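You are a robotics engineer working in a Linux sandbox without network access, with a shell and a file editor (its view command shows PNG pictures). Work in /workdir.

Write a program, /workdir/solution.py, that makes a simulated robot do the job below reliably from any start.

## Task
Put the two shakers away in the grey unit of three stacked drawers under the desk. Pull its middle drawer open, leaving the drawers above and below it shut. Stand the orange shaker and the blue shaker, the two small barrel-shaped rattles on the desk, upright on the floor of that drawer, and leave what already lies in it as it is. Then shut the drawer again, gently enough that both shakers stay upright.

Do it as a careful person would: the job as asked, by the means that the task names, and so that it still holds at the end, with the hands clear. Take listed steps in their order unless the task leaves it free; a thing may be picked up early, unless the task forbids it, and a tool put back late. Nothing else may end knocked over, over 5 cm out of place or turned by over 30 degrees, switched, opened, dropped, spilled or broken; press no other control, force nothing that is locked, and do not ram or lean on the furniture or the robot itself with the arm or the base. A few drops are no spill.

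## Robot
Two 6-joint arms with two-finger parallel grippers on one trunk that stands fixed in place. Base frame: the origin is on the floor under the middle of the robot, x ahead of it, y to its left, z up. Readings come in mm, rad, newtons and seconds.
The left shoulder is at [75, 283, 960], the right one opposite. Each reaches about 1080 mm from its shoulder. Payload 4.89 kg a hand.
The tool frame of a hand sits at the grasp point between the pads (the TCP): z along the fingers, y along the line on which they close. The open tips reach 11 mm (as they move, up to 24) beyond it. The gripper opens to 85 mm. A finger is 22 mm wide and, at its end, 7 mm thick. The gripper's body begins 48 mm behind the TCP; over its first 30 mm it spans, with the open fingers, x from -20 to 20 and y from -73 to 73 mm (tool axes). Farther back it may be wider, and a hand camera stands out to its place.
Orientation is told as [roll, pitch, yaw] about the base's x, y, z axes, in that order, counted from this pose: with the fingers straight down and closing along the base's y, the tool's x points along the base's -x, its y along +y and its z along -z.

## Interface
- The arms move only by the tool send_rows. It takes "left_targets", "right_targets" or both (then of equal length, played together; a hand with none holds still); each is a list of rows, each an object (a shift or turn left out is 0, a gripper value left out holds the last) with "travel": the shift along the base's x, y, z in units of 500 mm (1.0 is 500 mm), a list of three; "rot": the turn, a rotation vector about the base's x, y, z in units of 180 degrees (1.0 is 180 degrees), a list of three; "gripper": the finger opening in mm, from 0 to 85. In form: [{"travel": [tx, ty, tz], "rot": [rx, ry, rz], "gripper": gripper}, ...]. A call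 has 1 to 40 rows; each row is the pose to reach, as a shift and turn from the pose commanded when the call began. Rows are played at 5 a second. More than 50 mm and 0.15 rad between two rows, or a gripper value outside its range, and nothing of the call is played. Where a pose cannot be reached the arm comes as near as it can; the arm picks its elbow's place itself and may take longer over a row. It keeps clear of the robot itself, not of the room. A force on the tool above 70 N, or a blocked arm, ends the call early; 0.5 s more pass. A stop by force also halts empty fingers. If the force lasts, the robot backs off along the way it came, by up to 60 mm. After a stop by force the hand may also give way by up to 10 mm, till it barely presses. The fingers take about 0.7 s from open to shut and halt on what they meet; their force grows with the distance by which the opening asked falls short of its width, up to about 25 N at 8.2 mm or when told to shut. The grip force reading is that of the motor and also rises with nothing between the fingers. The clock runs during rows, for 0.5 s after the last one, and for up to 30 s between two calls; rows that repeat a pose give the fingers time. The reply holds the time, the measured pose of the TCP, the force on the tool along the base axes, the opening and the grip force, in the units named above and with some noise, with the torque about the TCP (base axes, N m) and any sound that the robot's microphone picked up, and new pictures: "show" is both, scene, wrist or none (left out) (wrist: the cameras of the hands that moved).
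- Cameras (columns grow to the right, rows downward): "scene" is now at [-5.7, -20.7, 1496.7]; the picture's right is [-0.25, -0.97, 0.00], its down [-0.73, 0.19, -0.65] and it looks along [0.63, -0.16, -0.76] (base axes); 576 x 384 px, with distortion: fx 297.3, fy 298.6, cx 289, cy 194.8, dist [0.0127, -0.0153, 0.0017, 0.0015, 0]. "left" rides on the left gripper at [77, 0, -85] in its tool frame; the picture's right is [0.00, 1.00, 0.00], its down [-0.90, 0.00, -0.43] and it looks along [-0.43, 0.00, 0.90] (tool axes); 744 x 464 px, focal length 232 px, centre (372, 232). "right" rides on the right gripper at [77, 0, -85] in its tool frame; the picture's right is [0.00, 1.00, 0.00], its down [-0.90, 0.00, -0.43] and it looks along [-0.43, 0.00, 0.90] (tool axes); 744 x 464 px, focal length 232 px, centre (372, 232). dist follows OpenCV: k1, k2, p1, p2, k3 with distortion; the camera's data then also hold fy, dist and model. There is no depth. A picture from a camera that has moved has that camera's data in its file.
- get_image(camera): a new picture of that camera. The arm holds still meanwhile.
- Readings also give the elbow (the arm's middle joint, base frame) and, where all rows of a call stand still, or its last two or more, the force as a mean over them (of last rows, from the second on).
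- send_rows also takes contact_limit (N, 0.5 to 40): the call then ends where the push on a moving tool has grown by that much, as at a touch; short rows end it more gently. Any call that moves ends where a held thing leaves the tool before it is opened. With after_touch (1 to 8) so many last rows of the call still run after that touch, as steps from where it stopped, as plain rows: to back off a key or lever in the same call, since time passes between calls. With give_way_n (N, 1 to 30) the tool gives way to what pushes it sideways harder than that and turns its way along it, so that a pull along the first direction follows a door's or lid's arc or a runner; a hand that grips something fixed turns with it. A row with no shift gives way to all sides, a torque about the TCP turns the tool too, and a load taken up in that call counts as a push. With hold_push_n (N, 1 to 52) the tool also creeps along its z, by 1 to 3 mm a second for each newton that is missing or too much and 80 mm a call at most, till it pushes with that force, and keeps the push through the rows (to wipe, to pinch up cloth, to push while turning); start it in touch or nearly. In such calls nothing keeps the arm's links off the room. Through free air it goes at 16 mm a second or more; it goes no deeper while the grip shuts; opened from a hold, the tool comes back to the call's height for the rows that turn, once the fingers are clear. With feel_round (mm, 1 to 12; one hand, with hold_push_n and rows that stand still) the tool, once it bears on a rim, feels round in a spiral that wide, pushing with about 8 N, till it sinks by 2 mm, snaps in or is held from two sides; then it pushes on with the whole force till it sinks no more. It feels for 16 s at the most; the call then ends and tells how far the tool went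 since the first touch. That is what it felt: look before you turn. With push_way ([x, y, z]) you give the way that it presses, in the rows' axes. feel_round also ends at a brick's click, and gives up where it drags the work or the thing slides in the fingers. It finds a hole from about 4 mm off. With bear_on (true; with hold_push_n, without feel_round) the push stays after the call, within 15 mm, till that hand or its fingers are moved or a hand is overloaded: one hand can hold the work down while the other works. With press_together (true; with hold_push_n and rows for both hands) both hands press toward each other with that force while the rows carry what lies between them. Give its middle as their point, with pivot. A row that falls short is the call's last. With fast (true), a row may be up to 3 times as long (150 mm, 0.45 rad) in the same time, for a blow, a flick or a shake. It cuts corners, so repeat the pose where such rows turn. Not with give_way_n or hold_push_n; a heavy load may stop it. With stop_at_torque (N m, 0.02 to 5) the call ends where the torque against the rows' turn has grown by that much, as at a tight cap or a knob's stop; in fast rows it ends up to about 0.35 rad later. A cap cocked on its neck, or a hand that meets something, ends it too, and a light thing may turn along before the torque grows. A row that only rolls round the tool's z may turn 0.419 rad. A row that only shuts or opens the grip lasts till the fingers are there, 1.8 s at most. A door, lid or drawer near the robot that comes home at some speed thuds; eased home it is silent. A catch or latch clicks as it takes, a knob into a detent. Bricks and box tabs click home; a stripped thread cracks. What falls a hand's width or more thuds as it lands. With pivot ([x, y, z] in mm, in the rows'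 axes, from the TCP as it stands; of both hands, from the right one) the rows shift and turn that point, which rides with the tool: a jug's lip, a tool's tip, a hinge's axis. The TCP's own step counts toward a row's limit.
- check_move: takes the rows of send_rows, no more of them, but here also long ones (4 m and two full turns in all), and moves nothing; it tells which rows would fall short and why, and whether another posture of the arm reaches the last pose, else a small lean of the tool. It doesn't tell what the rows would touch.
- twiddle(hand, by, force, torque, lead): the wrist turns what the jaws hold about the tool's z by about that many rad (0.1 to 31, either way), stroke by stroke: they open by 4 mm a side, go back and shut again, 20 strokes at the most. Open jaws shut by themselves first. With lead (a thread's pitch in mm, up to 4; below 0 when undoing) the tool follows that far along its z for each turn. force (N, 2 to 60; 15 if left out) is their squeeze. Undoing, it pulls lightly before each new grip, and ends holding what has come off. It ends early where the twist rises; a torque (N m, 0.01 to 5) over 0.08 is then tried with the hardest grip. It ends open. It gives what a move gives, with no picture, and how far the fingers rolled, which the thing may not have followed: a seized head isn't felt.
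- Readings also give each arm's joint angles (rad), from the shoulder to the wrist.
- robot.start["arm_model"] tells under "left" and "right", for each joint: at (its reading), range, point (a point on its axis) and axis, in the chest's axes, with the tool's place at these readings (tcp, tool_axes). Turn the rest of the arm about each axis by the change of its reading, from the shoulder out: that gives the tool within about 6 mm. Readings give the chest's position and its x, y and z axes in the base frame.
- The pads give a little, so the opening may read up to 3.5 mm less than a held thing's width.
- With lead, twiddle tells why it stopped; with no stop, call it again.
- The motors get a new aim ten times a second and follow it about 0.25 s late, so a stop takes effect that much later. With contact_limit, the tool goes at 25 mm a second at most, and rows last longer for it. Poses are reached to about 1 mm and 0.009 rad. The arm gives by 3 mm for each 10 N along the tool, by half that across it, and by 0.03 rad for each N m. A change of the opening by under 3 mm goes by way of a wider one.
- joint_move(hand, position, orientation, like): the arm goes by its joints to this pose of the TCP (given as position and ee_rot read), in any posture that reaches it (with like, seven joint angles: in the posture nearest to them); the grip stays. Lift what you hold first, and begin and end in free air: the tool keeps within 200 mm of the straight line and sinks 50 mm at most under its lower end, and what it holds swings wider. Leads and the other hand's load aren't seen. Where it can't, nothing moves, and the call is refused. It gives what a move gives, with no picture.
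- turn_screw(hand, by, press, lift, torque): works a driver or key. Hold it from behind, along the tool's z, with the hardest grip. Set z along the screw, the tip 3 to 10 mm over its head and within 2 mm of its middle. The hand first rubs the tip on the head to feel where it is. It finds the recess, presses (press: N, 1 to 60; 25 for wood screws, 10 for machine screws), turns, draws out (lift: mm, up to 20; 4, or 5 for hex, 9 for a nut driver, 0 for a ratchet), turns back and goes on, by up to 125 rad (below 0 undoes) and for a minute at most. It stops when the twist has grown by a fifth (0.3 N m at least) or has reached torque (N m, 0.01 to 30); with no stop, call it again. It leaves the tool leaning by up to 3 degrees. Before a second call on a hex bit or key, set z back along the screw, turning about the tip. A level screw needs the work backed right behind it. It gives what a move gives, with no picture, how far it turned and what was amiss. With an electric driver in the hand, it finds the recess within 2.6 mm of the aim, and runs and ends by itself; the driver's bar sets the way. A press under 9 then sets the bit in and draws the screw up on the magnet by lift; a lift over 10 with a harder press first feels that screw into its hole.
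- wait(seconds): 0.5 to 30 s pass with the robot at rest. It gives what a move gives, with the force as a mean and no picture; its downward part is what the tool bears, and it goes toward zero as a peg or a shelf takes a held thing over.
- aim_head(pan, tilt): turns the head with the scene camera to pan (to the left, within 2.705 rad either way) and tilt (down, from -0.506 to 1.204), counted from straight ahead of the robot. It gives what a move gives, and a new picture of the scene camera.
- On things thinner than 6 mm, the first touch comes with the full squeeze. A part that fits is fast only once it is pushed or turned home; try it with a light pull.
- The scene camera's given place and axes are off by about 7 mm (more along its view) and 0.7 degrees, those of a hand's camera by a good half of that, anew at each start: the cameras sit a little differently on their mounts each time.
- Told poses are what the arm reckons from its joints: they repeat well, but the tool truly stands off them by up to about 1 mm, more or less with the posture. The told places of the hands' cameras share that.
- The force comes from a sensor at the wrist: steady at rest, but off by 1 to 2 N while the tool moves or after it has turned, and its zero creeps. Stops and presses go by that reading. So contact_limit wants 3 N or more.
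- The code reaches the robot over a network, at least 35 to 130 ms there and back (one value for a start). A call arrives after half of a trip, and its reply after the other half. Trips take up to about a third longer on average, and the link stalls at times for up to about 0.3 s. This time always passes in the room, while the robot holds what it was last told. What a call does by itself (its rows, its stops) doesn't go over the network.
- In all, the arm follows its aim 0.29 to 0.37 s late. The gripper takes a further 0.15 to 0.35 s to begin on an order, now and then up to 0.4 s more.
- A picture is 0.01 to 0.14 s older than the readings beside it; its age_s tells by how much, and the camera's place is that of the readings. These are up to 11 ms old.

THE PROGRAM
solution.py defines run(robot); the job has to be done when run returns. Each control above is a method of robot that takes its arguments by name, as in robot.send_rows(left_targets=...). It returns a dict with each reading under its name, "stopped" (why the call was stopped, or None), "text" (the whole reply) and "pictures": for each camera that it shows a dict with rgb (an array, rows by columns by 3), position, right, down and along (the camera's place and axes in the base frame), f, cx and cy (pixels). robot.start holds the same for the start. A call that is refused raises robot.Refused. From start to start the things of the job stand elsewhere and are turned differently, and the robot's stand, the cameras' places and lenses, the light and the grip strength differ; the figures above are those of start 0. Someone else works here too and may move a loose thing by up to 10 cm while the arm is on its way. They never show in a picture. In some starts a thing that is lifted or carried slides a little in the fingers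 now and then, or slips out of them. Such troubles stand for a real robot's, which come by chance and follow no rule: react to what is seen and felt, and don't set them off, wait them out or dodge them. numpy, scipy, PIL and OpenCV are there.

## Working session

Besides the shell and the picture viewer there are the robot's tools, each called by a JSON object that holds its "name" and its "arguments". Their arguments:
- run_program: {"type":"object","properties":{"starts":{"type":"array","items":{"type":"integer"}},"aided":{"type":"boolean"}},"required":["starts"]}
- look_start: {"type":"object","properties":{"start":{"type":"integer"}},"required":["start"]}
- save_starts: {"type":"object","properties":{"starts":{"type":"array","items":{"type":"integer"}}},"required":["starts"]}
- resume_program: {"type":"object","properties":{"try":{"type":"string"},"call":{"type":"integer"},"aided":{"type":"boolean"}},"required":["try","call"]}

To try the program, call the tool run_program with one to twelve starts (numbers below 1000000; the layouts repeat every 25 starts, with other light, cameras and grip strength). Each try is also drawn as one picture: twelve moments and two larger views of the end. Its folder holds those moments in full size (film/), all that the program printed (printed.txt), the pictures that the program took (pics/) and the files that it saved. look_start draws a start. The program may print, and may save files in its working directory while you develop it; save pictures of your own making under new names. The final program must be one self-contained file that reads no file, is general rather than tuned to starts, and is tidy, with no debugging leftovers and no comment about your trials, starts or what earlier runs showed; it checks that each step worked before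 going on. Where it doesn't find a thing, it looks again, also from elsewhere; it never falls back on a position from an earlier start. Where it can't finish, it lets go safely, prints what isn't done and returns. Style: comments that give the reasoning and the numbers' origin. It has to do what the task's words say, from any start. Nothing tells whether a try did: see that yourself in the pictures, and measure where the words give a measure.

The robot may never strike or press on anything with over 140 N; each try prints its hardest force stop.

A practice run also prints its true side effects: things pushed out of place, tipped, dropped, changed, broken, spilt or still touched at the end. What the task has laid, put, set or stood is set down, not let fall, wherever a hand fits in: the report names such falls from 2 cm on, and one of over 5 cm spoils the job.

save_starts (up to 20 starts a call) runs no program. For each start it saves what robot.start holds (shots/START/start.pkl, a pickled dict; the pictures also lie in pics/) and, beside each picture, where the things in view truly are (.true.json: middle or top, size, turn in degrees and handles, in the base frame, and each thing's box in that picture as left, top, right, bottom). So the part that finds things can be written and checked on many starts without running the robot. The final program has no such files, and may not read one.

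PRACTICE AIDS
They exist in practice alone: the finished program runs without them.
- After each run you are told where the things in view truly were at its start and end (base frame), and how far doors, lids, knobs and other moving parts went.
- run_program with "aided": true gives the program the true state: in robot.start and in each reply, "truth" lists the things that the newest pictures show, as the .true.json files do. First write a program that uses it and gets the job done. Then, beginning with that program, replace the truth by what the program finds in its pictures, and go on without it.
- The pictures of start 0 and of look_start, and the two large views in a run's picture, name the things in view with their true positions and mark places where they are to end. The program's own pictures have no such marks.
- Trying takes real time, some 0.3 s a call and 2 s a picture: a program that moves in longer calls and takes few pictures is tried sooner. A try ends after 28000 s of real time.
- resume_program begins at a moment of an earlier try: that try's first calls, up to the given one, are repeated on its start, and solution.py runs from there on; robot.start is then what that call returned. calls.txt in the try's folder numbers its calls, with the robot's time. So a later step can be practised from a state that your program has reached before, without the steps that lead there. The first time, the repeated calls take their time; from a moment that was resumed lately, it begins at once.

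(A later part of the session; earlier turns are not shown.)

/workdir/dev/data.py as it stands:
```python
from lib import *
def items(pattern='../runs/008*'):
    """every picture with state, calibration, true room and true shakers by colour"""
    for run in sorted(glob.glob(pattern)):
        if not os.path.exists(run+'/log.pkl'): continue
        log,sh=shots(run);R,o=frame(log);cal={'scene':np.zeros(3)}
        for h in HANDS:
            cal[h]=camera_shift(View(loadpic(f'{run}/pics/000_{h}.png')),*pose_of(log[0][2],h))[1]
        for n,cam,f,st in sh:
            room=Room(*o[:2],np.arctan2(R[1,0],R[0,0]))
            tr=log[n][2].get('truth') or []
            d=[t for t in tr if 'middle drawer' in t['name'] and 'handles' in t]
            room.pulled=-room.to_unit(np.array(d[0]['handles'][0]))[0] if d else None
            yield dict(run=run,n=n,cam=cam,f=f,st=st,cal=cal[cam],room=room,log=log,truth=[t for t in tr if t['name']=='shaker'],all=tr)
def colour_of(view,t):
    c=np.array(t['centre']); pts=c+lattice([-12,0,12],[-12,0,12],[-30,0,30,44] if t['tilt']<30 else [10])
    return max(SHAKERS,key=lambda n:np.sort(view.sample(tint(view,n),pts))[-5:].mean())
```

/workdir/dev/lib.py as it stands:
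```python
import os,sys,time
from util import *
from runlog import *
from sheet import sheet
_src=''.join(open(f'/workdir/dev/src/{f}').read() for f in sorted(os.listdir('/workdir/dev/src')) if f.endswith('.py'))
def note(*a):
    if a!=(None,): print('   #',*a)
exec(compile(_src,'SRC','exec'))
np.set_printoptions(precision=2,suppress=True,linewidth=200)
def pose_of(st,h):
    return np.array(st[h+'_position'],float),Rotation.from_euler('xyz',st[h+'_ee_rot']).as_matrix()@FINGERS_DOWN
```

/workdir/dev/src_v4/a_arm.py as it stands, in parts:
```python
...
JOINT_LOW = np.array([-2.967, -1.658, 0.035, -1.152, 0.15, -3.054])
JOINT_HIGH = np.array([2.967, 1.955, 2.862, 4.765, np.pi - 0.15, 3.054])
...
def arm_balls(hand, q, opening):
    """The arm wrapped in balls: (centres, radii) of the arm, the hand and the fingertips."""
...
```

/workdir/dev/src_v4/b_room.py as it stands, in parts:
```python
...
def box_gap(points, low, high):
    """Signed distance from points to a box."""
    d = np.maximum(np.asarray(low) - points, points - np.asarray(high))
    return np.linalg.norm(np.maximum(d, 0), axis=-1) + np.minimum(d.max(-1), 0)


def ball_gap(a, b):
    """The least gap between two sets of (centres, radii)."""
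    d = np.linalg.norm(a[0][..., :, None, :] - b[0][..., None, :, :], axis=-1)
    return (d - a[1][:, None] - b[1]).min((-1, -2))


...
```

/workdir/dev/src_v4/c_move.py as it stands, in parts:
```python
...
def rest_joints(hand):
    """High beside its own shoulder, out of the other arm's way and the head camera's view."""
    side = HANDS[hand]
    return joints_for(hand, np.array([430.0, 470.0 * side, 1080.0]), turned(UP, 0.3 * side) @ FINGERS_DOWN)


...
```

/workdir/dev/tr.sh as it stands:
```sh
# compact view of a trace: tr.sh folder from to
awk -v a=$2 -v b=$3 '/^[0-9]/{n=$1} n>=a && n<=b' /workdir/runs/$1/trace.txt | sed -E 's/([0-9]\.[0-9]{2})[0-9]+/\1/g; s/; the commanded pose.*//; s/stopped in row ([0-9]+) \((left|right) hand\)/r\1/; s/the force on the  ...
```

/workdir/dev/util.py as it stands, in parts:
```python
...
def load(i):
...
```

```bash
cd /workdir/dev; cat > t_probe.py <<'E'
import pickle,glob,numpy as np,re
src=''.join(open(f).read() for f in sorted(glob.glob('src/*.py')))
def note(*a): pass
exec(src)
np.set_printoptions(precision=2,suppress=True,linewidth=200)
def parts(q,hand='left'):
    arm,body,tips=arm_balls(hand,q,85.)
    c=np.concatenate([arm[0],body[0],tips[0]],-2);r=np.concatenate([arm[1],body[1],tips[1]])
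    f=c[...,2:,:]
    b=box_gap(f,(-120,-555,750),(175,555,800))-r[2:]
    col=np.hypot(f[...,0],f[...,1])-np.where(f[...,2]<800,90,70)-r[2:]
    d=np.linalg.norm(c[...,len(arm[1]):,None,:]-arm[0][...,None,:18,:],axis=-1)-r[len(arm[1]):,None]-arm[1][:18]
    o=ball_gap((c,r),[np.concatenate(x) for x in zip(*arm_balls('right',rest_joints('right'),85.))])
    return b,col,d,o,c
Q=[];L=[];W=[]
for f in glob.glob('../runs/030*/probe.pkl'):
    for way,text in pickle.load(open(f,'rb')):
        if 'every row' in text: Q+=list(way[8:]);L+=[0]*32; continue
        m=re.search(r'\(row (\d+): ([^;]*); short by ([\d.]+) mm and ([\d.]+)',text)
        if not m: W.append(text[:60]); continue
        k=int(m[1])-1
        W.append(m[2])
        if k>8: Q+=list(way[8:k]);L+=[0]*(k-8)
        if 'body' in m[2]: Q.append(way[k]);L.append(1)
Q=np.array(Q);L=np.array(L)
if __name__=='__main__':
    print(Counter(W));print(len(Q),L.sum())
    b,col,d,o,c=parts(Q[L==1])
    G=np.c_[b.min(-1),col.min(-1),d.min((-1,-2)),o]
    for k,name in enumerate(['beam','col','self','other']):
        s=G.argmin(1)==k
        print(name,s.sum(),np.percentile(G[s,k],[0,10,50,75,90,97,100]) if s.any() else '')
    for i in np.argsort(-G.min(1))[:45]:
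        k=G[i].argmin()
        who=[b[i].argmin()+2,col[i].argmin()+2,np.unravel_index(d[i].argmin(),d[i].shape),0][k]
        print(G[i].round(),k,np.array(who),c[i][who].round() if k<2 else '',Q[L==1][i])
E
python3 t_probe.py
```

```text
Counter({"the arm would meet the robot's body": 514, 'joint 6 at its end (1 is at the shoulder)': 135, 'joint 3 at its end (1 is at the shoulder)': 36, 'the arm would meet the other arm': 34, 'joint 4 at its end (1 is at the shoulder)': 32, "the arm can't take that pose from this posture": 3, 'joint 5 at its end (1 is at the shoulder)': 2, 'joint 3, 4 at its end (1 is at the shoulder)': 1, 'joint 5, 6 at its end (1 is at the shoulder)': 1})
34871 514
beam 249 [-44.12 -23.19  -4.21   9.2   43.49 104.3  168.21]
col 42 [-78.45 -21.17  10.52  49.81  71.44 105.77 114.31]
self 222 [-63.12 -18.46  19.32  42.01  81.18 112.86 159.17]
other 1 [16.19 16.19 16.19 16.19 16.19 16.19 16.19]
[168. 345. 180. 508.] 0 20 [347. 709. 822.] [-0.79  0.94  2.04  0.72  0.72  1.13]
[184. 250. 159. 453.] 2 [12  4]  [-0.23  0.97  1.98  0.06  0.64  0.69]
[201. 226. 133. 467.] 2 [4 4]  [-0.14  0.84  1.87 -0.19  0.89  0.93]
[180. 184. 132. 358.] 2 [ 0 16]  [ 0.15  0.99  1.83 -0.17  0.93  1.08]
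[129. 254. 221. 468.] 0 20 [367. 481. 733.] [-0.19  1.2   2.16  2.32  0.58  2.77]
[126. 184. 176. 343.] 0 42 [298. 118. 874.] [0.11 0.8  1.87 0.47 0.67 2.12]
[123. 193. 140. 377.] 0 42 [284. 140. 889.] [0.11 1.05 1.85 0.12 0.96 1.53]
[150. 270. 119. 472.] 2 [12  4]  [-0.3   1.11  2.01  0.02  0.77  0.44]
[125. 162. 119. 396.] 2 [ 6 17]  [ 0.26  0.64  2.16  1.6   2.32 -2.08]
[168. 194. 117. 363.] 2 [4 3]  [ 0.06  0.83  2.   -0.11  0.87  1.05]
[115. 177. 149. 308.] 0 36 [315. 118. 797.] [ 0.23  1.31  1.8  -0.34  0.64  0.17]
[183. 125. 115. 301.] 2 [ 6 17]  [ 0.56  0.99  0.67  2.6   2.59 -2.28]
[233. 114. 115. 325.] 1 9 [ 143.  196. 1341.] [ 0.55  0.46  1.38  2.32  2.6  -2.01]
[130. 210. 112. 460.] 2 [ 2 17]  [ 0.04  1.22  2.16  2.67  2.58 -1.81]
[187. 188. 111. 445.] 2 [ 6 17]  [ 0.12  0.96  0.8   1.93  2.63 -1.69]
[188. 224. 111. 437.] 2 [4 3]  [-0.19  0.68  2.08 -0.12  0.8   1.42]
[184. 185. 110. 442.] 2 [ 6 17]  [ 0.15  0.98  1.34  1.93  2.61 -2.24]
[109. 234. 139. 433.] 0 42 [279. 212. 872.] [-0.17  0.89  2.04  0.54  0.85  2.22]
[165. 212. 109. 426.] 2 [11  2]  [-0.06  0.84  1.96  0.18  0.92  2.11]
[223. 135. 109. 329.] 2 [ 0 17]  [0.51 0.6  1.88 2.74 2.65 1.48]
[108. 267. 115. 471.] 0 20 [347. 504. 768.] [-0.29  1.1   2.24  2.68  2.59 -2.24]
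[108. 182. 116. 437.] 0 47 [280. 416. 692.] [ 0.18  1.08  1.98  1.46  2.26 -2.15]
[238. 217. 108. 471.] 2 [ 2 17]  [-0.31  0.38  2.15  2.67  2.59 -1.77]
[172. 107. 117. 208.] 1 3 [ 124.  196. 1059.] [0.66 1.08 0.68 2.14 2.59 1.34]
[175. 173. 105. 427.] 2 [ 0 17]  [0.23 1.06 1.43 3.02 2.58 1.12]
[139. 142. 104. 275.] 2 [11  3]  [ 0.33  0.66  1.93 -0.11  0.85  2.25]
[120. 235. 103. 467.] 2 [ 2 17]  [-0.06  1.5   1.53  2.23  2.66 -1.53]
[151. 100. 118. 265.] 1 3 [ 126.  185. 1028.] [0.7  1.25 1.37 2.4  2.58 0.8 ]
[100. 205. 112. 457.] 0 51 [276. 410. 702.] [ 0.03  1.    1.93  1.29  2.17 -2.17]
[ 95. 250. 214. 468.] 0 20 [334. 470. 750.] [-0.18  1.17  2.26  2.82  0.47  2.89]
[131. 180.  95. 334.] 2 [4 3]  [ 0.13  0.78  2.09 -0.1   0.91  1.05]
[ 90. 155. 112. 306.] 0 36 [290.  79. 755.] [ 0.37  1.47  1.73 -0.53  0.82 -0.5 ]
[ 88. 142. 155. 311.] 0 42 [218. 141. 896.] [0.05 0.41 2.25 0.91 0.62 2.51]
[161. 239.  87. 467.] 2 [ 0 17]  [-0.12  1.19  1.49  3.33  2.6   1.19]
[136. 160.  87. 408.] 2 [ 0 17]  [ 0.3   0.86  2.23  3.23  2.67 -2.33]
[152. 127.  86. 324.] 2 [ 0 17]  [0.55 0.91 1.96 3.33 2.61 1.03]
[ 86. 276. 114. 473.] 0 53 [259. 441. 700.] [-0.33  1.11  1.84  1.13  2.08 -2.55]
[120.  86. 114. 241.] 1 4 [ 163.  132. 1035.] [ 0.76  1.3   1.62  1.46  2.25 -1.48]
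[ 85. 165. 118. 353.] 0 42 [266. 110. 846.] [ 0.3   1.3   1.69 -0.05  1.09  1.48]
[225. 200.  85. 458.] 2 [ 2 17]  [-0.08  0.57  2.13  2.99  2.61 -1.74]
[ 84. 198.  97. 448.] 0 53 [214. 485. 888.] [-0.24  0.27  2.27  1.14  2.4  -2.52]
[ 83. 270.  81. 470.] 2 [ 6 16]  [-0.24  1.47  1.64  0.51  1.81 -2.31]
[ 82. 209.  81. 363.] 2 [12  4]  [0.04 1.18 2.06 0.03 0.93 0.31]
[ 80. 205.  88. 457.] 0 20 [318. 414. 819.] [ 0.02  0.97  2.41  2.68  2.64 -1.58]
[133. 137.  78. 345.] 2 [ 6 17]  [ 0.49  1.38  1.52  1.02  2.44 -1.53]
```

```bash
cd /workdir/dev; cat > t_probe2.py <<'E'
from t_probe import *
import cv2
def G_of(Q):
    out=[]
    for s in np.array_split(Q,1+len(Q)//2000):
        b,col,d,o,c=parts(s); out.append(np.c_[b.min(-1),col.min(-1),d.min((-1,-2)),o])
    return np.vstack(out)
G=G_of(Q); g=G.min(1)
ims=[]
for (i,j) in ((4,5),(4,3),(3,2),(0,1)):
    im=np.full((420,420,3),255,np.uint8)
    def px(q): return (int(10+400*(q[i]-JOINT_LOW[i])/(JOINT_HIGH[i]-JOINT_LOW[i])),int(410-400*(q[j]-JOINT_LOW[j])/(JOINT_HIGH[j]-JOINT_LOW[j])))
    for q in Q[(L==0)&(g>20)]: cv2.circle(im,px(q),0,(170,170,170),-1)
    for q in Q[(L==1)&(g>20)]: cv2.circle(im,px(q),2,(0,0,255),-1)
    cv2.putText(im,f'x q{i} y q{j}',(5,15),0,.5,(0,0,0),1); ims.append(im)
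cv2.imwrite('../view/probe.png',np.vstack([np.hstack(ims[:2]),np.hstack(ims[2:])]))
print('ok gaps',[np.percentile(G[L==0,k],[0,.1,1]) for k in range(4)])
E
python3 t_probe2.py
```

```text
ok gaps [array([-33.69, -15.89,   1.35]), array([-71.12, -25.79,   6.48]), array([-56.76, -29.37,  -1.45]), array([-22.39,   6.28,  44.35])]
```

View /workdir/view/probe.png

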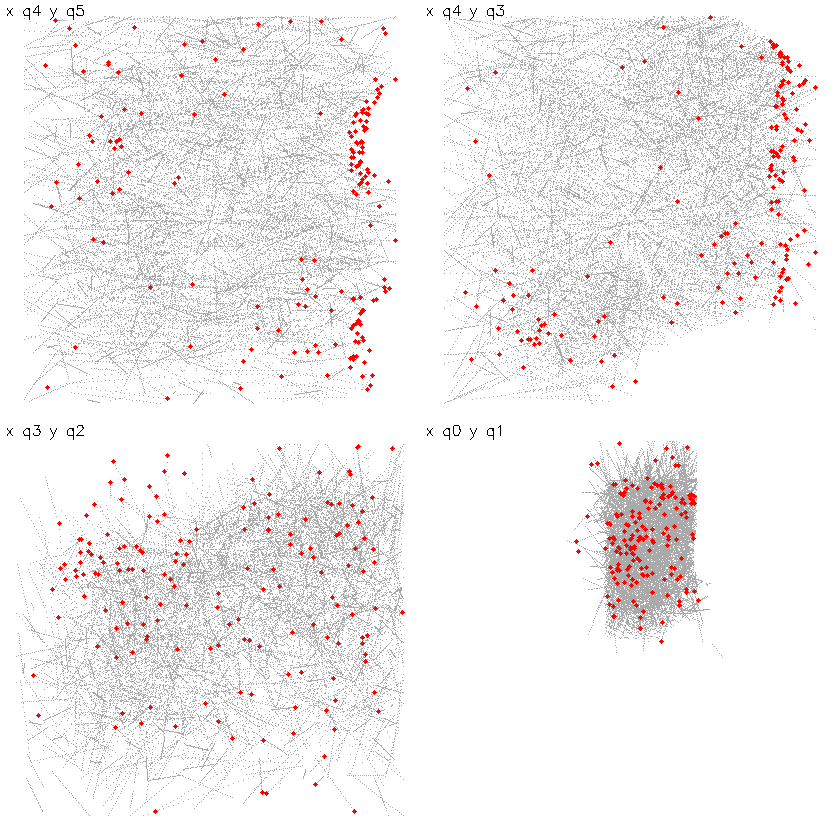

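```bash
cd /workdir/dev; cat > t_probe3.py <<'E'
from t_probe import *
R=[]
for f in glob.glob('../runs/030*/probe.pkl'):
    for way,text in pickle.load(open(f,'rb')):
        m=re.search(r'\(row (\d+): ([^;]*); short by ([\d.]+) mm and ([\d.]+)',text)
        if m and 'body' in m[2]:
            k=int(m[1])-1
            if way[k,4]>2.5: continue
            b,col,d,o,c=parts(way[k]); G=np.array([b.min(),col.min(),d.min(),o]); kk=G.argmin()
            who=[b.argmin()+2,col.argmin()+2,np.unravel_index(d.argmin(),d.shape),0][kk]
            R.append((G.min(),k,G.round(),np.array(who),c[who].round() if kk<2 else '',way[k],m[3],m[4],text[27:text.index('(')][:30]))
R.sort(key=lambda r:-r[0])
for r in R[:75]: print(*r[1:])
print(len(R))
E
python3 t_probe3.py
```

```text
37 [168. 345. 180. 508.] 20 [347. 709. 822.] [-0.79  0.94  2.04  0.72  0.72  1.13] 3.0 2.478  row 38, 39, 40 
11 [184. 250. 159. 453.] [12  4]  [-0.23  0.97  1.98  0.06  0.64  0.69] 11.0 1.92  row 12, 13, 14, 15, 16, 17, 1
9 [201. 226. 133. 467.] [4 4]  [-0.14  0.84  1.87 -0.19  0.89  0.93] 14.0 1.868  row 10, 11, 12, 13, 14, 15, 1
10 [180. 184. 132. 358.] [ 0 16]  [ 0.15  0.99  1.83 -0.17  0.93  1.08] 15.0 1.972  row 11, 12, 13, 14, 15, 16, 1
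13 [129. 254. 221. 468.] 20 [367. 481. 733.] [-0.19  1.2   2.16  2.32  0.58  2.77] 18.0 2.409  row 14, 15, 16, 17, 18, 19, 2
13 [126. 184. 176. 343.] 42 [298. 118. 874.] [0.11 0.8  1.87 0.47 0.67 2.12] 9.0 2.059  row 14, 15, 16, 17, 18, 19, 2
12 [123. 193. 140. 377.] 42 [284. 140. 889.] [0.11 1.05 1.85 0.12 0.96 1.53] 11.0 2.356  row 13, 14, 15, 16, 17, 18, 1
11 [150. 270. 119. 472.] [12  4]  [-0.3   1.11  2.01  0.02  0.77  0.44] 12.0 2.094  row 12, 13, 14, 15, 16, 17, 1
11 [125. 162. 119. 396.] [ 6 17]  [ 0.26  0.64  2.16  1.6   2.32 -2.08] 11.0 3.176  row 12, 36, 37, 38, 39, 40 
11 [168. 194. 117. 363.] [4 3]  [ 0.06  0.83  2.   -0.11  0.87  1.05] 11.0 1.972  row 12, 13, 14, 15, 16, 17, 1
12 [115. 177. 149. 308.] 36 [315. 118. 797.] [ 0.23  1.31  1.8  -0.34  0.64  0.17] 16.0 1.676  row 13, 14, 15, 16, 17, 18, 1
10 [188. 224. 111. 437.] [4 3]  [-0.19  0.68  2.08 -0.12  0.8   1.42] 10.0 1.693  row 11, 12, 13, 14, 15, 16, 1
11 [109. 234. 139. 433.] 42 [279. 212. 872.] [-0.17  0.89  2.04  0.54  0.85  2.22] 7.0 2.286  row 12, 13, 14, 15, 16, 17, 1
12 [165. 212. 109. 426.] [11  2]  [-0.06  0.84  1.96  0.18  0.92  2.11] 7.0 1.92  row 13, 14, 15, 16, 17, 18, 1
11 [108. 182. 116. 437.] 47 [280. 416. 692.] [ 0.18  1.08  1.98  1.46  2.26 -2.15] 19.0 3.386  row 12, 20, 21, 22, 23, 24, 2
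10 [139. 142. 104. 275.] [11  3]  [ 0.33  0.66  1.93 -0.11  0.85  2.25] 9.0 1.501  row 11, 12, 13, 14, 15, 16, 1
16 [100. 205. 112. 457.] 51 [276. 410. 702.] [ 0.03  1.    1.93  1.29  2.17 -2.17] 4.0 3.543  row 17 
20 [ 95. 250. 214. 468.] 20 [334. 470. 750.] [-0.18  1.17  2.26  2.82  0.47  2.89] 2.0 2.077  row 21, 22, 23, 24, 25, 26, 2
12 [131. 180.  95. 334.] [4 3]  [ 0.13  0.78  2.09 -0.1   0.91  1.05] 10.0 2.007  row 13, 14, 15, 16, 17, 18, 1
14 [ 90. 155. 112. 306.] 36 [290.  79. 755.] [ 0.37  1.47  1.73 -0.53  0.82 -0.5 ] 2.0 1.92  row 15, 16, 17, 18, 19, 20, 2
13 [ 88. 142. 155. 311.] 42 [218. 141. 896.] [0.05 0.41 2.25 0.91 0.62 2.51] 8.0 2.182  row 14, 15, 16, 17, 18, 19, 2
20 [ 86. 276. 114. 473.] 53 [259. 441. 700.] [-0.33  1.11  1.84  1.13  2.08 -2.55] 10.0 3.473  row 21, 33, 34, 35, 36, 37, 3
18 [120.  86. 114. 241.] 4 [ 163.  132. 1035.] [ 0.76  1.3   1.62  1.46  2.25 -1.48] 9.0 3.246  row 19, 34, 35, 36, 37, 38, 3
13 [ 85. 165. 118. 353.] 42 [266. 110. 846.] [ 0.3   1.3   1.69 -0.05  1.09  1.48] 15.0 2.321  row 14, 15, 16, 29, 30, 31, 3
11 [ 84. 198.  97. 448.] 53 [214. 485. 888.] [-0.24  0.27  2.27  1.14  2.4  -2.52] 5.0 2.915  row 12, 13, 14, 15, 16, 17, 1
13 [ 83. 270.  81. 470.] [ 6 16]  [-0.24  1.47  1.64  0.51  1.81 -2.31] 10.0 3.211  row 14, 31, 32, 33, 34, 35, 3
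13 [ 82. 209.  81. 363.] [12  4]  [0.04 1.18 2.06 0.03 0.93 0.31] 11.0 2.199  row 14, 15, 16, 17, 18, 19, 2
13 [133. 137.  78. 345.] [ 6 17]  [ 0.49  1.38  1.52  1.02  2.44 -1.53] 18.0 2.531  row 14, 15, 16, 17, 18, 19, 2
10 [170. 223.  70. 464.] [ 6 17]  [-0.05  1.1   1.38  0.86  2.34 -2.18] 11.0 1.641  row 11, 12, 13, 14, 15, 16, 1
13 [ 67.  79.  65. 232.] [ 2 17]  [ 0.78  1.33  1.68  0.86  2.27 -1.21] 17.0 3.159  row 14, 15, 16, 17, 18, 19, 2
18 [ 92.  62. 169. 219.] 4 [ 129.  134. 1073.] [ 0.84  1.16  1.31  1.33  1.43 -2.09] 7.0 3.665  row 19 
12 [ 75. 231.  61. 468.] [ 6 17]  [-0.15  0.88  1.99  0.81  2.46 -2.06] 8.0 2.793  row 13, 14, 15, 16, 17, 18, 1
39 [ 60. 138. 140. 243.] 33 [267.  46. 791.] [0.49 1.02 1.58 0.26 1.04 2.79] 5.0 2.007  row 40 
19 [ 80. 141.  57. 359.] [ 2 17]  [ 0.46  1.46  1.46  0.42  1.91 -1.47] 3.0 2.967  row 20, 21, 22, 23, 24, 25, 2
32 [ 56.  84. 153. 347.] 45 [198. 159. 686.] [ 0.49  1.43  1.49  0.83  1.27 -2.89] 5.0 4.503  row 33 
17 [ 55. 192.  68. 447.] 53 [242. 414. 775.] [ 0.13  1.2   1.87  0.67  2.2  -1.45] 7.0 3.299  row 18, 28, 29, 30, 31, 32, 3
35 [113. 224.  55. 417.] [4 2]  [-0.17  0.74  2.26 -0.02  0.99  0.57] 5.0 1.972  row 36, 37, 38, 39, 40 
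14 [ 84. 215.  53. 452.] [22  4]  [0.04 1.45 1.84 0.16 1.35 0.5 ] 4.0 2.81  row 15, 16, 17, 18, 19, 20, 2
35 [219. 170.  49. 419.] [ 0 17]  [0.18 0.65 2.01 4.23 2.36 2.88] 1.0 1.065  row 36, 37, 38, 39, 40 
30 [ 75.  47. 196. 280.] 45 [134. -65. 642.] [0.61 1.38 1.5  0.58 0.4  2.2 ] 6.0 4.363  row 31 
35 [ 44. 129. 161. 241.] 42 [236. -20. 774.] [ 0.37  1.24  1.89 -0.41  0.44  0.06] 3.0 1.798  row 36, 37, 38, 39, 40 
23 [ 43. 135. 180. 298.] 24 [260. 154. 737.] [ 0.51  1.19  2.18  3.84  0.61 -2.1 ] 6.0 5.463  row 24, 29, 30, 31, 32, 33, 3
25 [ 91. 130.  41. 360.] [ 2 17]  [ 0.48  0.21  2.39  1.01  2.32 -0.77] 13.0 0.052  row 26, 27, 28, 29, 30, 31, 3
24 [199. 269.  40. 475.] [14  9]  [-0.37  0.88  1.53 -0.43  1.37  2.06] 11.0 5.358  row 25 
38 [ 76. 251.  39. 468.] [ 0 17]  [-0.16  1.83  1.57  4.65  2.14  2.88] 2.0 1.082  row 39, 40 
34 [ 84. 131.  39. 306.] [0 1]  [-0.23  0.27  2.64  0.38  0.48  0.42] 4.0 0.035  row 35, 36, 37, 38, 39, 40 
22 [ 78. 162.  38. 354.] [4 2]  [-0.03  0.7   2.34  0.1   0.94  0.97] 5.0 2.042  row 23, 24, 25, 26, 27, 28, 2
20 [138. 254.  35. 470.] [14  3]  [-0.25  0.99  1.93  0.22  1.39  2.53] 0.0 2.339  row 21, 22, 23, 24, 25, 26, 2
27 [104. 214.  30. 462.] [12  4]  [-0.05  0.91  2.2  -0.43  1.15 -1.19] 2.0 1.361  row 28, 29, 30, 31, 32, 33, 3
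34 [ 30.  34.  65. 186.] 24 [178.  36. 677.] [ 0.93  1.31  1.91  1.41  2.22 -0.76] 10.0 0.035  row 35, 36, 37, 38, 39, 40 
35 [ 59.  29. 163. 181.] 9 [ 149.   50. 1200.] [ 0.94  0.97  1.7   1.93  1.91 -1.81] 8.0 2.618  row 36, 37, 38, 39, 40 
30 [ 29. 128.  50. 315.] 37 [215.  85. 836.] [ 0.49  1.34  1.84 -0.06  1.32  0.41] 1.0 2.199  row 31, 32, 33, 34, 35, 36, 3
23 [ 32. 131.  29. 349.] [12  0]  [-0.18  0.71  2.46  0.92  0.88  0.26] 11.0 0.052  row 24, 25, 26, 27, 28, 29, 3
21 [ 40.  83.  28. 309.] [5 1]  [-0.02  0.64  2.49  0.33  0.73  1.04] 1.0 1.972  row 22, 23, 24, 25, 26, 27, 2
32 [ 78. 116.  27. 335.] [10  1]  [-0.18  0.42  2.51  0.55  0.75 -0.45] 6.0 0.052  row 33, 34, 35, 36, 37, 38, 3
24 [132. 218.  27. 466.] [ 6 16]  [-0.15  0.68  2.13  0.3   2.32 -1.32] 3.0 2.967  row 25, 26, 27, 28, 29, 30, 3
30 [ 26. 208. 177. 459.] 36 [202. 299. 707.] [ 0.    0.97  2.51  2.44  1.79 -2.73] 3.0 5.358  row 31, 36, 37, 38, 39, 40 
34 [ 39.  25. 140. 178.] 24 [143.  66. 668.] [ 0.96  1.35  1.99  3.17  2.06 -1.85] 8.0 5.603  row 35, 40 
30 [195. 206.  25. 458.] [14  5]  [ 0.    0.9   1.91 -0.35  1.46  1.45] 7.0 1.815  row 31, 32, 33, 34, 35, 36, 3
34 [105. 156.  24. 400.] [ 2 17]  [ 0.34  0.95  1.92  0.43  2.23 -1.06] 5.0 2.74  row 35, 36, 37, 38, 39, 40 
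39 [ 23. 194.  83. 450.] 20 [208. 409. 881.] [0.07 0.89 2.73 4.5  1.81 2.46] 19.0 0.052  row 40 
18 [129. 266.  23. 469.] [11 15]  [-0.22  1.46  1.33  0.14  1.87 -2.13] 3.0 2.059  row 19, 20, 21, 22, 23, 24, 2
38 [ 23. 333. 127. 505.] 20 [166. 520. 887.] [-0.76  0.86  2.75  4.    1.68  1.77] 4.0 0.052  row 39, 40 
36 [ 89. 103.  22. 270.] [ 6 14]  [ 0.68  1.64  0.84 -0.72  1.61  2.3 ] 24.0 6.091  row 37 
38 [ 21. 319. 144. 488.] 20 [174. 493. 665.] [-0.57  1.64  2.33  3.91  1.52  2.58] 10.0 0.035  row 39, 40 
32 [123. 141.  21. 359.] [ 2 16]  [ 0.46  1.45  1.13 -0.8   1.45 -1.15] 5.0 1.676  row 33, 34, 35, 36, 37, 38, 3
36 [ 21. 289. 189. 481.] 20 [174. 480. 665.] [-0.48  1.66  2.34  3.6   0.42 -2.72] 10.0 0.052  row 37, 38, 39, 40 
26 [ 57.  88.  20. 313.] [2 1]  [0.73 0.4  2.37 0.49 2.36 1.47] 8.0 0.052  row 27, 28, 29, 30, 31, 32, 3
32 [ 20. 335. 137. 493.] 20 [259. 567. 761.] [-0.64  1.17  2.35  3.55  1.91  2.83] 3.0 5.253  row 33 
26 [ 20.  94. 163. 252.] 24 [204. 112. 695.] [0.73 1.3  2.09 3.   1.87 1.71] 4.0 0.017  row 27, 28, 29, 30, 31, 32, 3
20 [211. 108.  17. 320.] [ 2 14]  [ 0.59  0.46  1.93 -0.73  1.61 -2.66] 4.0 1.676  row 21, 22, 23, 24, 25, 26, 2
31 [ 16. 210. 171. 472.] 45 [203. 236. 751.] [-0.32  1.11  2.11  1.17  1.09  2.4 ] 11.0 3.194  row 32 
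21 [ 42. 102.  16. 344.] [4 1]  [0.14 0.63 2.4  0.47 1.13 1.44] 10.0 0.052  row 22, 23, 24, 25, 26, 27, 2
36 [ 73. 186.  16. 451.] [10 17]  [0.18 1.8  0.19 0.2  2.33 0.95] 4.0 0.035  row 37, 38, 39, 40 
21 [107. 133.  16. 332.] [ 2 16]  [0.52 1.56 0.67 0.15 2.35 0.74] 14.0 0.07  row 22, 23, 24, 25, 26, 27, 2
327
```

```bash
cd /workdir/dev; cat > t_probe3.py <<'E'
from t_probe import *
R={}
for f in glob.glob('../runs/030*/probe.pkl'):
    for way,text in pickle.load(open(f,'rb')):
        m=re.search(r'\(row (\d+): ([^;]*); short by ([\d.]+) mm and ([\d.]+)',text)
        if m and 'body' in m[2] and float(m[4])<0.3:
            k=int(m[1])-1
            b,col,d,o,c=parts(way[k]); G=np.array([b.min(),col.min(),d.min(),o]); kk=G.argmin()
            who=[b.argmin()+2,col.argmin()+2,np.unravel_index(d.argmin(),d.shape),0][kk]
            b0,col0,d0,o0,_=parts(way[k-1]); g0=min(b0.min(),col0.min(),d0.min(),o0)
            if way[k,4]>2.5 and G.min()>25: key='bend'; R.setdefault(key,[]).append((way[k,4].round(2),way[k,5].round(1))); continue
            def nm(i): return 'upper' if i<7 else 'elbow' if i<10 else 'fore' if i<20 else 'end' if i==20 else 'w1' if i<25 else 'w2' if i<28 else 'w3' if i<31 else 'body' if i<33 else 'cam' if i<35 else 'box' if i<37 else 'grip' if i<44 else 'tips'
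            key=['beam','col','self','other'][kk]+' '+(nm(who) if kk<2 else nm(who[0]+31)+'-'+nm(who[1]) if kk==2 else '')
            R.setdefault(key,[]).append((int(G.min()),int(g0)))
for k in sorted(R): print(k,len(R[k]),[tuple(map(float,r)) if k=='bend' else r for r in sorted(R[k],reverse=k!='bend')[:9]])
E
python3 t_probe3.py
```

```text
beam box 1 [(3, 2)]
beam cam 19 [(0, 7), (-3, 9), (-10, -13), (-12, -7), (-13, -3), (-15, 0), (-15, -2), (-18, -21), (-22, -17)]
beam elbow 1 [(22, 29)]
beam end 48 [(23, 23), (23, 20), (21, 22), (20, 21), (15, 17), (15, 14), (13, 14), (12, 15), (11, 15)]
beam grip 25 [(14, 10), (9, 14), (8, 13), (0, 19), (0, 9), (-1, 6), (-2, 8), (-4, 2), (-4, -1)]
beam tips 44 [(13, 15), (9, 18), (7, 23), (6, 5), (3, 23), (3, 13), (2, 15), (0, 18), (0, 13)]
beam w1 58 [(30, 30), (19, 27), (19, 27), (19, 22), (17, 18), (12, 15), (12, 15), (11, 19), (10, 14)]
beam w2 8 [(14, 18), (0, 9), (-2, 3), (-4, 2), (-17, -5), (-21, -6), (-21, -14), (-31, -18)]
beam w3 7 [(0, 6), (-6, 0), (-9, 0), (-14, -4), (-16, -8), (-20, -7), (-22, -10)]
bend 81 [(2.56, 1.2), (2.57, -2.3), (2.58, -1.8), (2.58, 0.6), (2.58, 0.7), (2.58, 0.8), (2.58, 0.9), (2.58, 1.1), (2.59, -2.3)]
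col cam 1 [(-20, 5)]
col elbow 12 [(5, 10), (1, 9), (1, 6), (0, 2), (-4, 0), (-9, -5), (-10, -4), (-21, -16), (-24, -17)]
col grip 1 [(-10, -2)]
col tips 2 [(-12, -8), (-14, -7)]
col w1 1 [(-12, -1)]
col w2 1 [(8, 0)]
col w3 3 [(-8, -7), (-9, 0), (-17, -16)]
other  1 [(16, 24)]
self body-fore 16 [(23, 28), (23, 27), (22, 27), (21, 25), (19, 24), (19, 23), (19, 21), (17, 20), (16, 21)]
self body-upper 1 [(38, 44)]
self box-fore 17 [(24, 28), (9, 13), (5, 8), (0, 4), (0, 3), (-2, 7), (-7, -2), (-9, -2), (-9, -5)]
self box-upper 1 [(16, 24)]
self cam-fore 29 [(40, 43), (19, 24), (16, 22), (16, 20), (14, 19), (13, 16), (12, 15), (6, 12), (0, 1)]
self cam-upper 2 [(20, 25), (-18, -16)]
self grip-fore 32 [(19, 24), (19, 21), (19, 21), (18, 21), (16, 20), (13, 19), (10, 14), (7, 13), (1, 7)]
self grip-upper 2 [(28, 29), (27, 30)]
self tips-fore 7 [(0, 6), (-6, 1), (-9, 0), (-14, 1), (-15, 2), (-16, -9), (-17, -9)]
self tips-upper 5 [(7, 12), (-5, -6), (-14, -8), (-16, -6), (-16, -11)]
```

```bash
cd /workdir/dev; cat t_route.py; echo ----; cat t_plan.py; cat util.py | head -30; grep -h "route" ../runs/02[679]*/trace.txt | awk '{print $3}' | sort | uniq -c
```

```text
from t_plan import *
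i=int(sys.argv[1]);rng=np.random.default_rng(i)
for seed in range(int(sys.argv[2])):
    st=load(i);room=Room(*(st['o'][:2]+rng.normal(0,3,2)),np.arctan2(st['R'][1,0],st['R'][0,0])+rng.normal(0,.01));d=Fake(room);d.random=np.random.default_rng(seed)
    hand,shut,axes,pull=bar_grip(d)
    room.pulled=pull;barq=joints_for(hand,shut-pull*room.inward-45*axes[:,2],axes);d.q[hand]=barq;d.w[hand]=34.
    if seed==0 and len(sys.argv)>3:
        p,f=tool_pose(hand,barq)
        for r,b in ((0,0),(40,0),(80,0),(120,0),(160,0),(260,0),(0,40),(0,80),(80,80)):
            q=joints_for(hand,p+r*UP-b*f[:,2],f)[None];print(r,b,q,joint_ease(q),d.gaps(hand,q,34,rest_joints(other_hand(hand))))
    u,v=room.floor_corner()+[140,0]
    d.see(lattice(np.linspace(u-130,-30,4),[v,0,-v],[DRAWER_FLOOR]),[(u, 0, 660), (u - 50, 0, 660), (u, 70, 660), (u, -70, 660), (u, 0, 760), (u + 60, 0, 700)])
    if seed%2: d.travel(hand,rest_joints(hand))
    d.go(hand,barq,34.)
    print(i,pull,*d.out,flush=True)
----
from data import *
import lib,sys
notes=[]
lib.note=lambda *a:notes.append(a)
class Fake(Driver):
    def __init__(s, room):
        s.room=room; s.random=np.random.default_rng(0); s.q={h:rest_joints(h) for h in HANDS}; s.out=[]; s.w={h:85. for h in HANDS}
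    def joints(s,hand): return s.q[hand]
    def opening(s,hand): return s.w[hand]
    def travel(s,hand,goal,opening=85.):
        if np.abs(goal-s.q[hand]).max()<0.01: return
        t=time.process_time();s.w[hand]=min(s.w[hand],opening)
        try:
            way,g=s.route(hand,goal)
            n=[a for a in notes if a[0]=='route'][-1]
            s.out.append(f'{n[1]}/{g.min():.0f}/{n[3]}'+(f'({time.process_time()-t:.0f}s)' if time.process_time()-t>1.5 else ''))
        except Failed as e: s.out.append('FAIL')
        s.q[hand]=goal;s.w[hand]=opening
    def go(s,hand,q,w=85.): s.travel(other_hand(hand),rest_joints(other_hand(hand))); s.travel(hand,q,w)
    def see(s,points,eyes):
        c=viewpoint(s,s.room.to_base(points),list(s.room.to_base(eyes)))
        if not c: s.out.append('NOEYE'); return
        s.go(c[1],c[2])
free=cv2.imread('../view/free_011_start48.png',0)>0
if __name__=='__main__':
  for i in range(int(sys.argv[1]),int(sys.argv[2])):
    st=load(i);room=Room(*st['o'][:2],np.arctan2(st['R'][1,0],st['R'][0,0]));d=Fake(room);t0=time.process_time()
    d.q={h:np.delete(st[h+'_joint angles'],2) for h in HANDS}
    d.see(lattice([0],[-130,130],BAR_HEIGHTS),[(-330, 0, 600), (-330, 100, 640), (-330, -100, 640), (-280, 0, 540), (-280, 150, 560)])
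    hand,shut,axes,pull=bar_grip(d);merit=[a for a in notes if a[0]=='bar grip'][-1][1]
    d.go(hand,joints_for(hand,shut-80*axes[:,2],axes),34.)
    room.pulled=pull;barq=joints_for(hand,shut-pull*room.inward-45*axes[:,2],axes);d.q[hand]=barq
    room.free[:]=free; room.free[int((FRONT+pull-70)/2):]=False
    sh=[t for t in st['things'] if t['name']=='shaker']
    for n,t in zip(SHAKERS,sh): room.shakers[n]=Shaker(t['centre'])
    def drawer():
        u,v=room.floor_corner()+[140,0]
        d.see(lattice(np.linspace(u-130,-30,4),[v,0,-v],[DRAWER_FLOOR]),[(u, 0, 660), (u - 50, 0, 660), (u, 70, 660), (u, -70, 660), (u, 0, 760), (u + 60, 0, 700)])
    res=[]
    for n in list(room.shakers):
        drawer()
        d.see(lattice([0,150,300],np.linspace(-350,350,4),[795]),[(-40, 0, 1130), (-120, 0, 1130), (-40, 120, 1130), (-120, 150, 1130)])
        m=plan_transfer(d,n)
        if not m: res.append('NONE');continue
        a=[a for a in notes if a[0]=='transfer'][-1];res.append(f'{a[2][0]}{a[3]:.0f}:{m.ease(d,n).min():.2f}')
        d.go(m.hand,joints_for(m.hand,m.positions[0]-HOVER*m.frames[0][:,2],m.frames[0]))
        room.shakers[n]=Shaker(m.positions[-1]-10*UP);d.q[m.hand]=joints_for(m.hand,m.positions[-1]+150*UP,m.frames[-1])
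    drawer();d.go(hand,barq,34.)
    room.pulled=0;d.q[hand]=joints_for(hand,shut-80*axes[:,2],axes);d.travel(hand,rest_joints(hand))
    print(i,round(np.degrees(room.yaw)),hand[0],pull,round(merit,2),*res,'|',*d.out,f'{time.process_time()-t0:.0f}s',flush=True)
import pickle,json,glob,numpy as np,cv2
def load(i):
    s=pickle.load(open(f'/workdir/shots/{i}/start.pkl','rb'))
    th={}
    for f in glob.glob(f'/workdir/shots/{i}/pics/*.true.json'):
        for t in json.load(open(f))['things']: th[(t['name'],tuple(t['centre']))]=t
    s['things']=list(th.values())
    d=[t for t in s['things'] if 'drawer' in t['name']][0]
    a=np.array(d['axis']);a/=np.linalg.norm(a)
    h=np.array(d['handles'][0]);
    u=-a; v=np.cross([0,0,1],u)
    s['R']=np.array([u,v,[0,0,1]]).T; s['o']=np.array([h[0],h[1],0.])
    return s
def loadpic(path):
    p=json.load(open(path.replace('.png','.json')))
    for k in ('position','right','down','along','dist'):
        if k in p: p[k]=np.array(p[k],float)
    p['rgb']=cv2.cvtColor(cv2.imread(path),cv2.COLOR_BGR2RGB)
    return p
def proj(p,P):
    P=np.asarray(P,float)-p['position']
    z=P@p['along'];x=P@p['right']/z;y=P@p['down']/z
    if p.get('dist') is not None:
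        k1,k2,p1,p2,k3=p['dist'];r=x*x+y*y;g=1+k1*r+k2*r*r+k3*r**3
        x,y=x*g+2*p1*x*y+p2*(r+2*x*x),y*g+p1*(r+2*y*y)+2*p2*x*y
    return np.stack([x*p['f']+p['cx'],y*p.get('fy',p['f'])+p['cy']],-1)
def ray(p,uv):
    uv=np.asarray(uv,float)
    K=np.array([[p['f'],0,p['cx']],[0,p.get('fy',p['f']),p['cy']],[0,0,1]])
    xy=cv2.undistortPoints(uv.reshape(-1,1,2),K,p.get('dist')).reshape(uv.shape)
      1 10
      7 18
     13 28
    568 40
```

```bash
cd /workdir/dev; sh tr.sh 029_start56 58 75; ls ../runs/029_start56/pics | grep png | tr '\n' ' '; ls ../runs/029_start59/pics | grep png | tr '\n' ' '
```

```text
58 left 5 t 150.8 [689.4, -45.5, 685.4] F [0.5, 0.9, -0.9] w 0.0 g 18.1 
   # eye [-175.14    0.    660.  ] left
   # route 40 [63.85 70.98] 2 1
59 left 28 t 157.3 [562.9, -86.3, 563] F [-2.7, 4.8, -1.1] w 0.0 g 18.9 
60 left 1 t 159.2 [563, -86.3, 563.1] F [-2.1, 4.4, -1.1] w 84.8 g 0.1 
61 pic 'left'}
      truth [([-90, 49, 357], 0), ([16, 25, 341], 77)]
   # fit orange (0.47, [-89, 50, 357]) (0.15, [-43, 74, 333])
   # fit blue (0.18, [-17, 10, 357]) (0.11, [-33, -14, 333])
   # spots 87 {'blue'}
   # eye [-225.14    0.    660.  ] left
   # route 40 [71.44 85.99] 2 1
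62 left 4 t 161.1 [538.8, -112.1, 555.1] F [-2.4, 4.4, -1.3] w 84.8 g 0.0 
63 pic 'left'}
      truth [([-90, 49, 357], 0), ([16, 25, 341], 77)]
   # fit blue (0.16, [-49, 8, 357]) (0.25, [18, 27, 333])
   # spots 88 {'blue'}
   # eye [-175.14   70.    660.  ] left
   # route 40 [85.69 66.63] 2 1
64 left 5 t 163.2 [530.1, -52.4, 565.8] F [-2.2, 4.2, -1.7] w 84.8 g 0.0 
65 pic 'left'}
      truth [([-90, 49, 357], 0), ([16, 25, 341], 77)]
   # fit blue (0.16, [-19, 17, 357]) (0.15, [-30, -13, 333])
   # spots 92 {'blue'}
   # eye [-175.14  -70.    660.  ] left
   # route 40 [67.27 69.56] 2 1
66 left 6 t 165.4 [596.8, -120.6, 565.3] F [-2.7, 4.5, -1.1] w 84.8 g 0.2 
67 pic 'left'}
      truth [([-90, 49, 357], 0), ([16, 25, 341], 77)]
   # fit blue (0.15, [2, 11, 357]) (0.16, [22, -6, 333])
   # spots 91 {'blue'}
   # eye [ -40.   -0. 1130.] left
   # route 40 [ 70.55 124.31] 2 1
68 left 15 t 169.5 [697.3, 47.1, 1015.8] F [-2, 5, -2.2] w 84.8 g 0.0 
69 pic 'left'}
      truth [([-90, 49, 357], 0), ([16, 25, 341], 77)]
   # fit blue (0.27, [300, 110, 795]) (0.17, [375, 281, 771])
   # eye [ -40.  -80. 1130.] left
   # route 40 [124.09 126.79] 2 1
70 left 6 t 172.6 [779.5, -40.5, 1022.7] F [-1.6, 5.4, -2.4] w 84.8 g 0.1 
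71 pic 'left'}
      truth [([-90, 49, 357], 0), ([16, 25, 341], 77)]
   # fit blue (0.2, [299, 113, 795]) (0.11, [234, 91, 771])
   # eye [ -40.  250. 1130.] left
   # route 40 [126.83 150.24] 2 1
72 left 12 t 176.7 [520.1, 223.2, 1015.6] F [-1.7, 5, -2.2] w 84.8 g 0.0 
73 pic 'left'}
      truth [([-90, 49, 357], 0), ([16, 25, 341], 77)]
   # fit blue (0.22, [363, 267, 795]) (0.14, [233, 123, 771])
   # route 40 [150.2   95.13] 2 1
74 left 25 t 183.6 [429.5, 470.2, 1080.2] F [-0.5, -0.1, -0.2] w 84.8 g 0.1 
75 aim_head {'pan': 0.16, 'tilt': 0.74}
      truth [([-90, 49, 357], 0), ([16, 25, 341], 77)]
   # fit blue (0.36, [284, 122, 795]) (0.44, [366, 313, 771])
   # eye [-175.14    0.    660.  ] left
   # route 40 [95.14 70.98] 4 36
000_left.png 000_right.png 000_scene.png 004_left.png 010_right.png 023_right.png 026_right.png 029_right.png 033_right.png 035_right.png 039_right.png 041_right.png 050_right.png 053_right.png 057_left.png 062_left.png 064_left.png 068_left.png 070_left.png 080_left.png 082_left.png 084_left.png 086_left.png 089_left.png 091_left.png 093_left.png 096_scene.png 098_left.png 101_left.png 103_left.png 105_left.png 107_left.png 110_left.png 112_left.png 114_scene.png 116_left.png 118_left.png 121_left.png 123_left.png 125_left.png 127_left.png 130_left.png 132_scene.png 134_left.png 136_left.png 138_left.png 141_left.png 146_right.png 154_right.png 000_left.png 000_right.png 000_scene.png 004_left.png 008_left.png 020_left.png 023_left.png 026_left.png 032_right.png 034_right.png 038_right.png 041_right.png 050_left.png 052_left.png 056_right.png 059_right.png 062_right.png 065_right.png 076_left.png 079_left.png 082_left.png 085_left.png 094_left.png 096_left.png 100_left.png 102_left.png 110_left.png 113_left.png 118_right.png 120_right.png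 131_right.png 133_right.png 137_right.png 139_right.png 142_right.png 145_right.png 148_right.png 151_right.png 156_right.png 158_right.png 162_right.png 164_right.png 168_right.png 170_right.png 173_right.png 176_right.png 181_right.png 183_right.png 185_right.png 188_right.png 191_left.png 193_left.png 196_left.png 199_left.png 205_left.png 207_left.png 211_right.png 213_right.png 216_right.png 218_right.png 227_left.png 231_right.png 235_right.png 237_right.png 241_right.png 243_right.png 246_right.png 248_right.png 254_right.png 258_left.png 266_left.png 
```

```bash
cd /workdir/dev; python3 - <<'E'
import cv2,numpy as np
fs=['029_start56/pics/082_left','029_start56/pics/084_left','029_start59/pics/133_right','029_start59/pics/139_right']
ims=[(255*(cv2.imread('../runs/'+f+'.png')[:330,92:652]/255.)**.7).astype(np.uint8) for f in fs]
cv2.imwrite('../view/a.png',np.vstack([np.hstack(ims[:2]),np.hstack(ims[2:])]))
E
```

```text
(no output)
```

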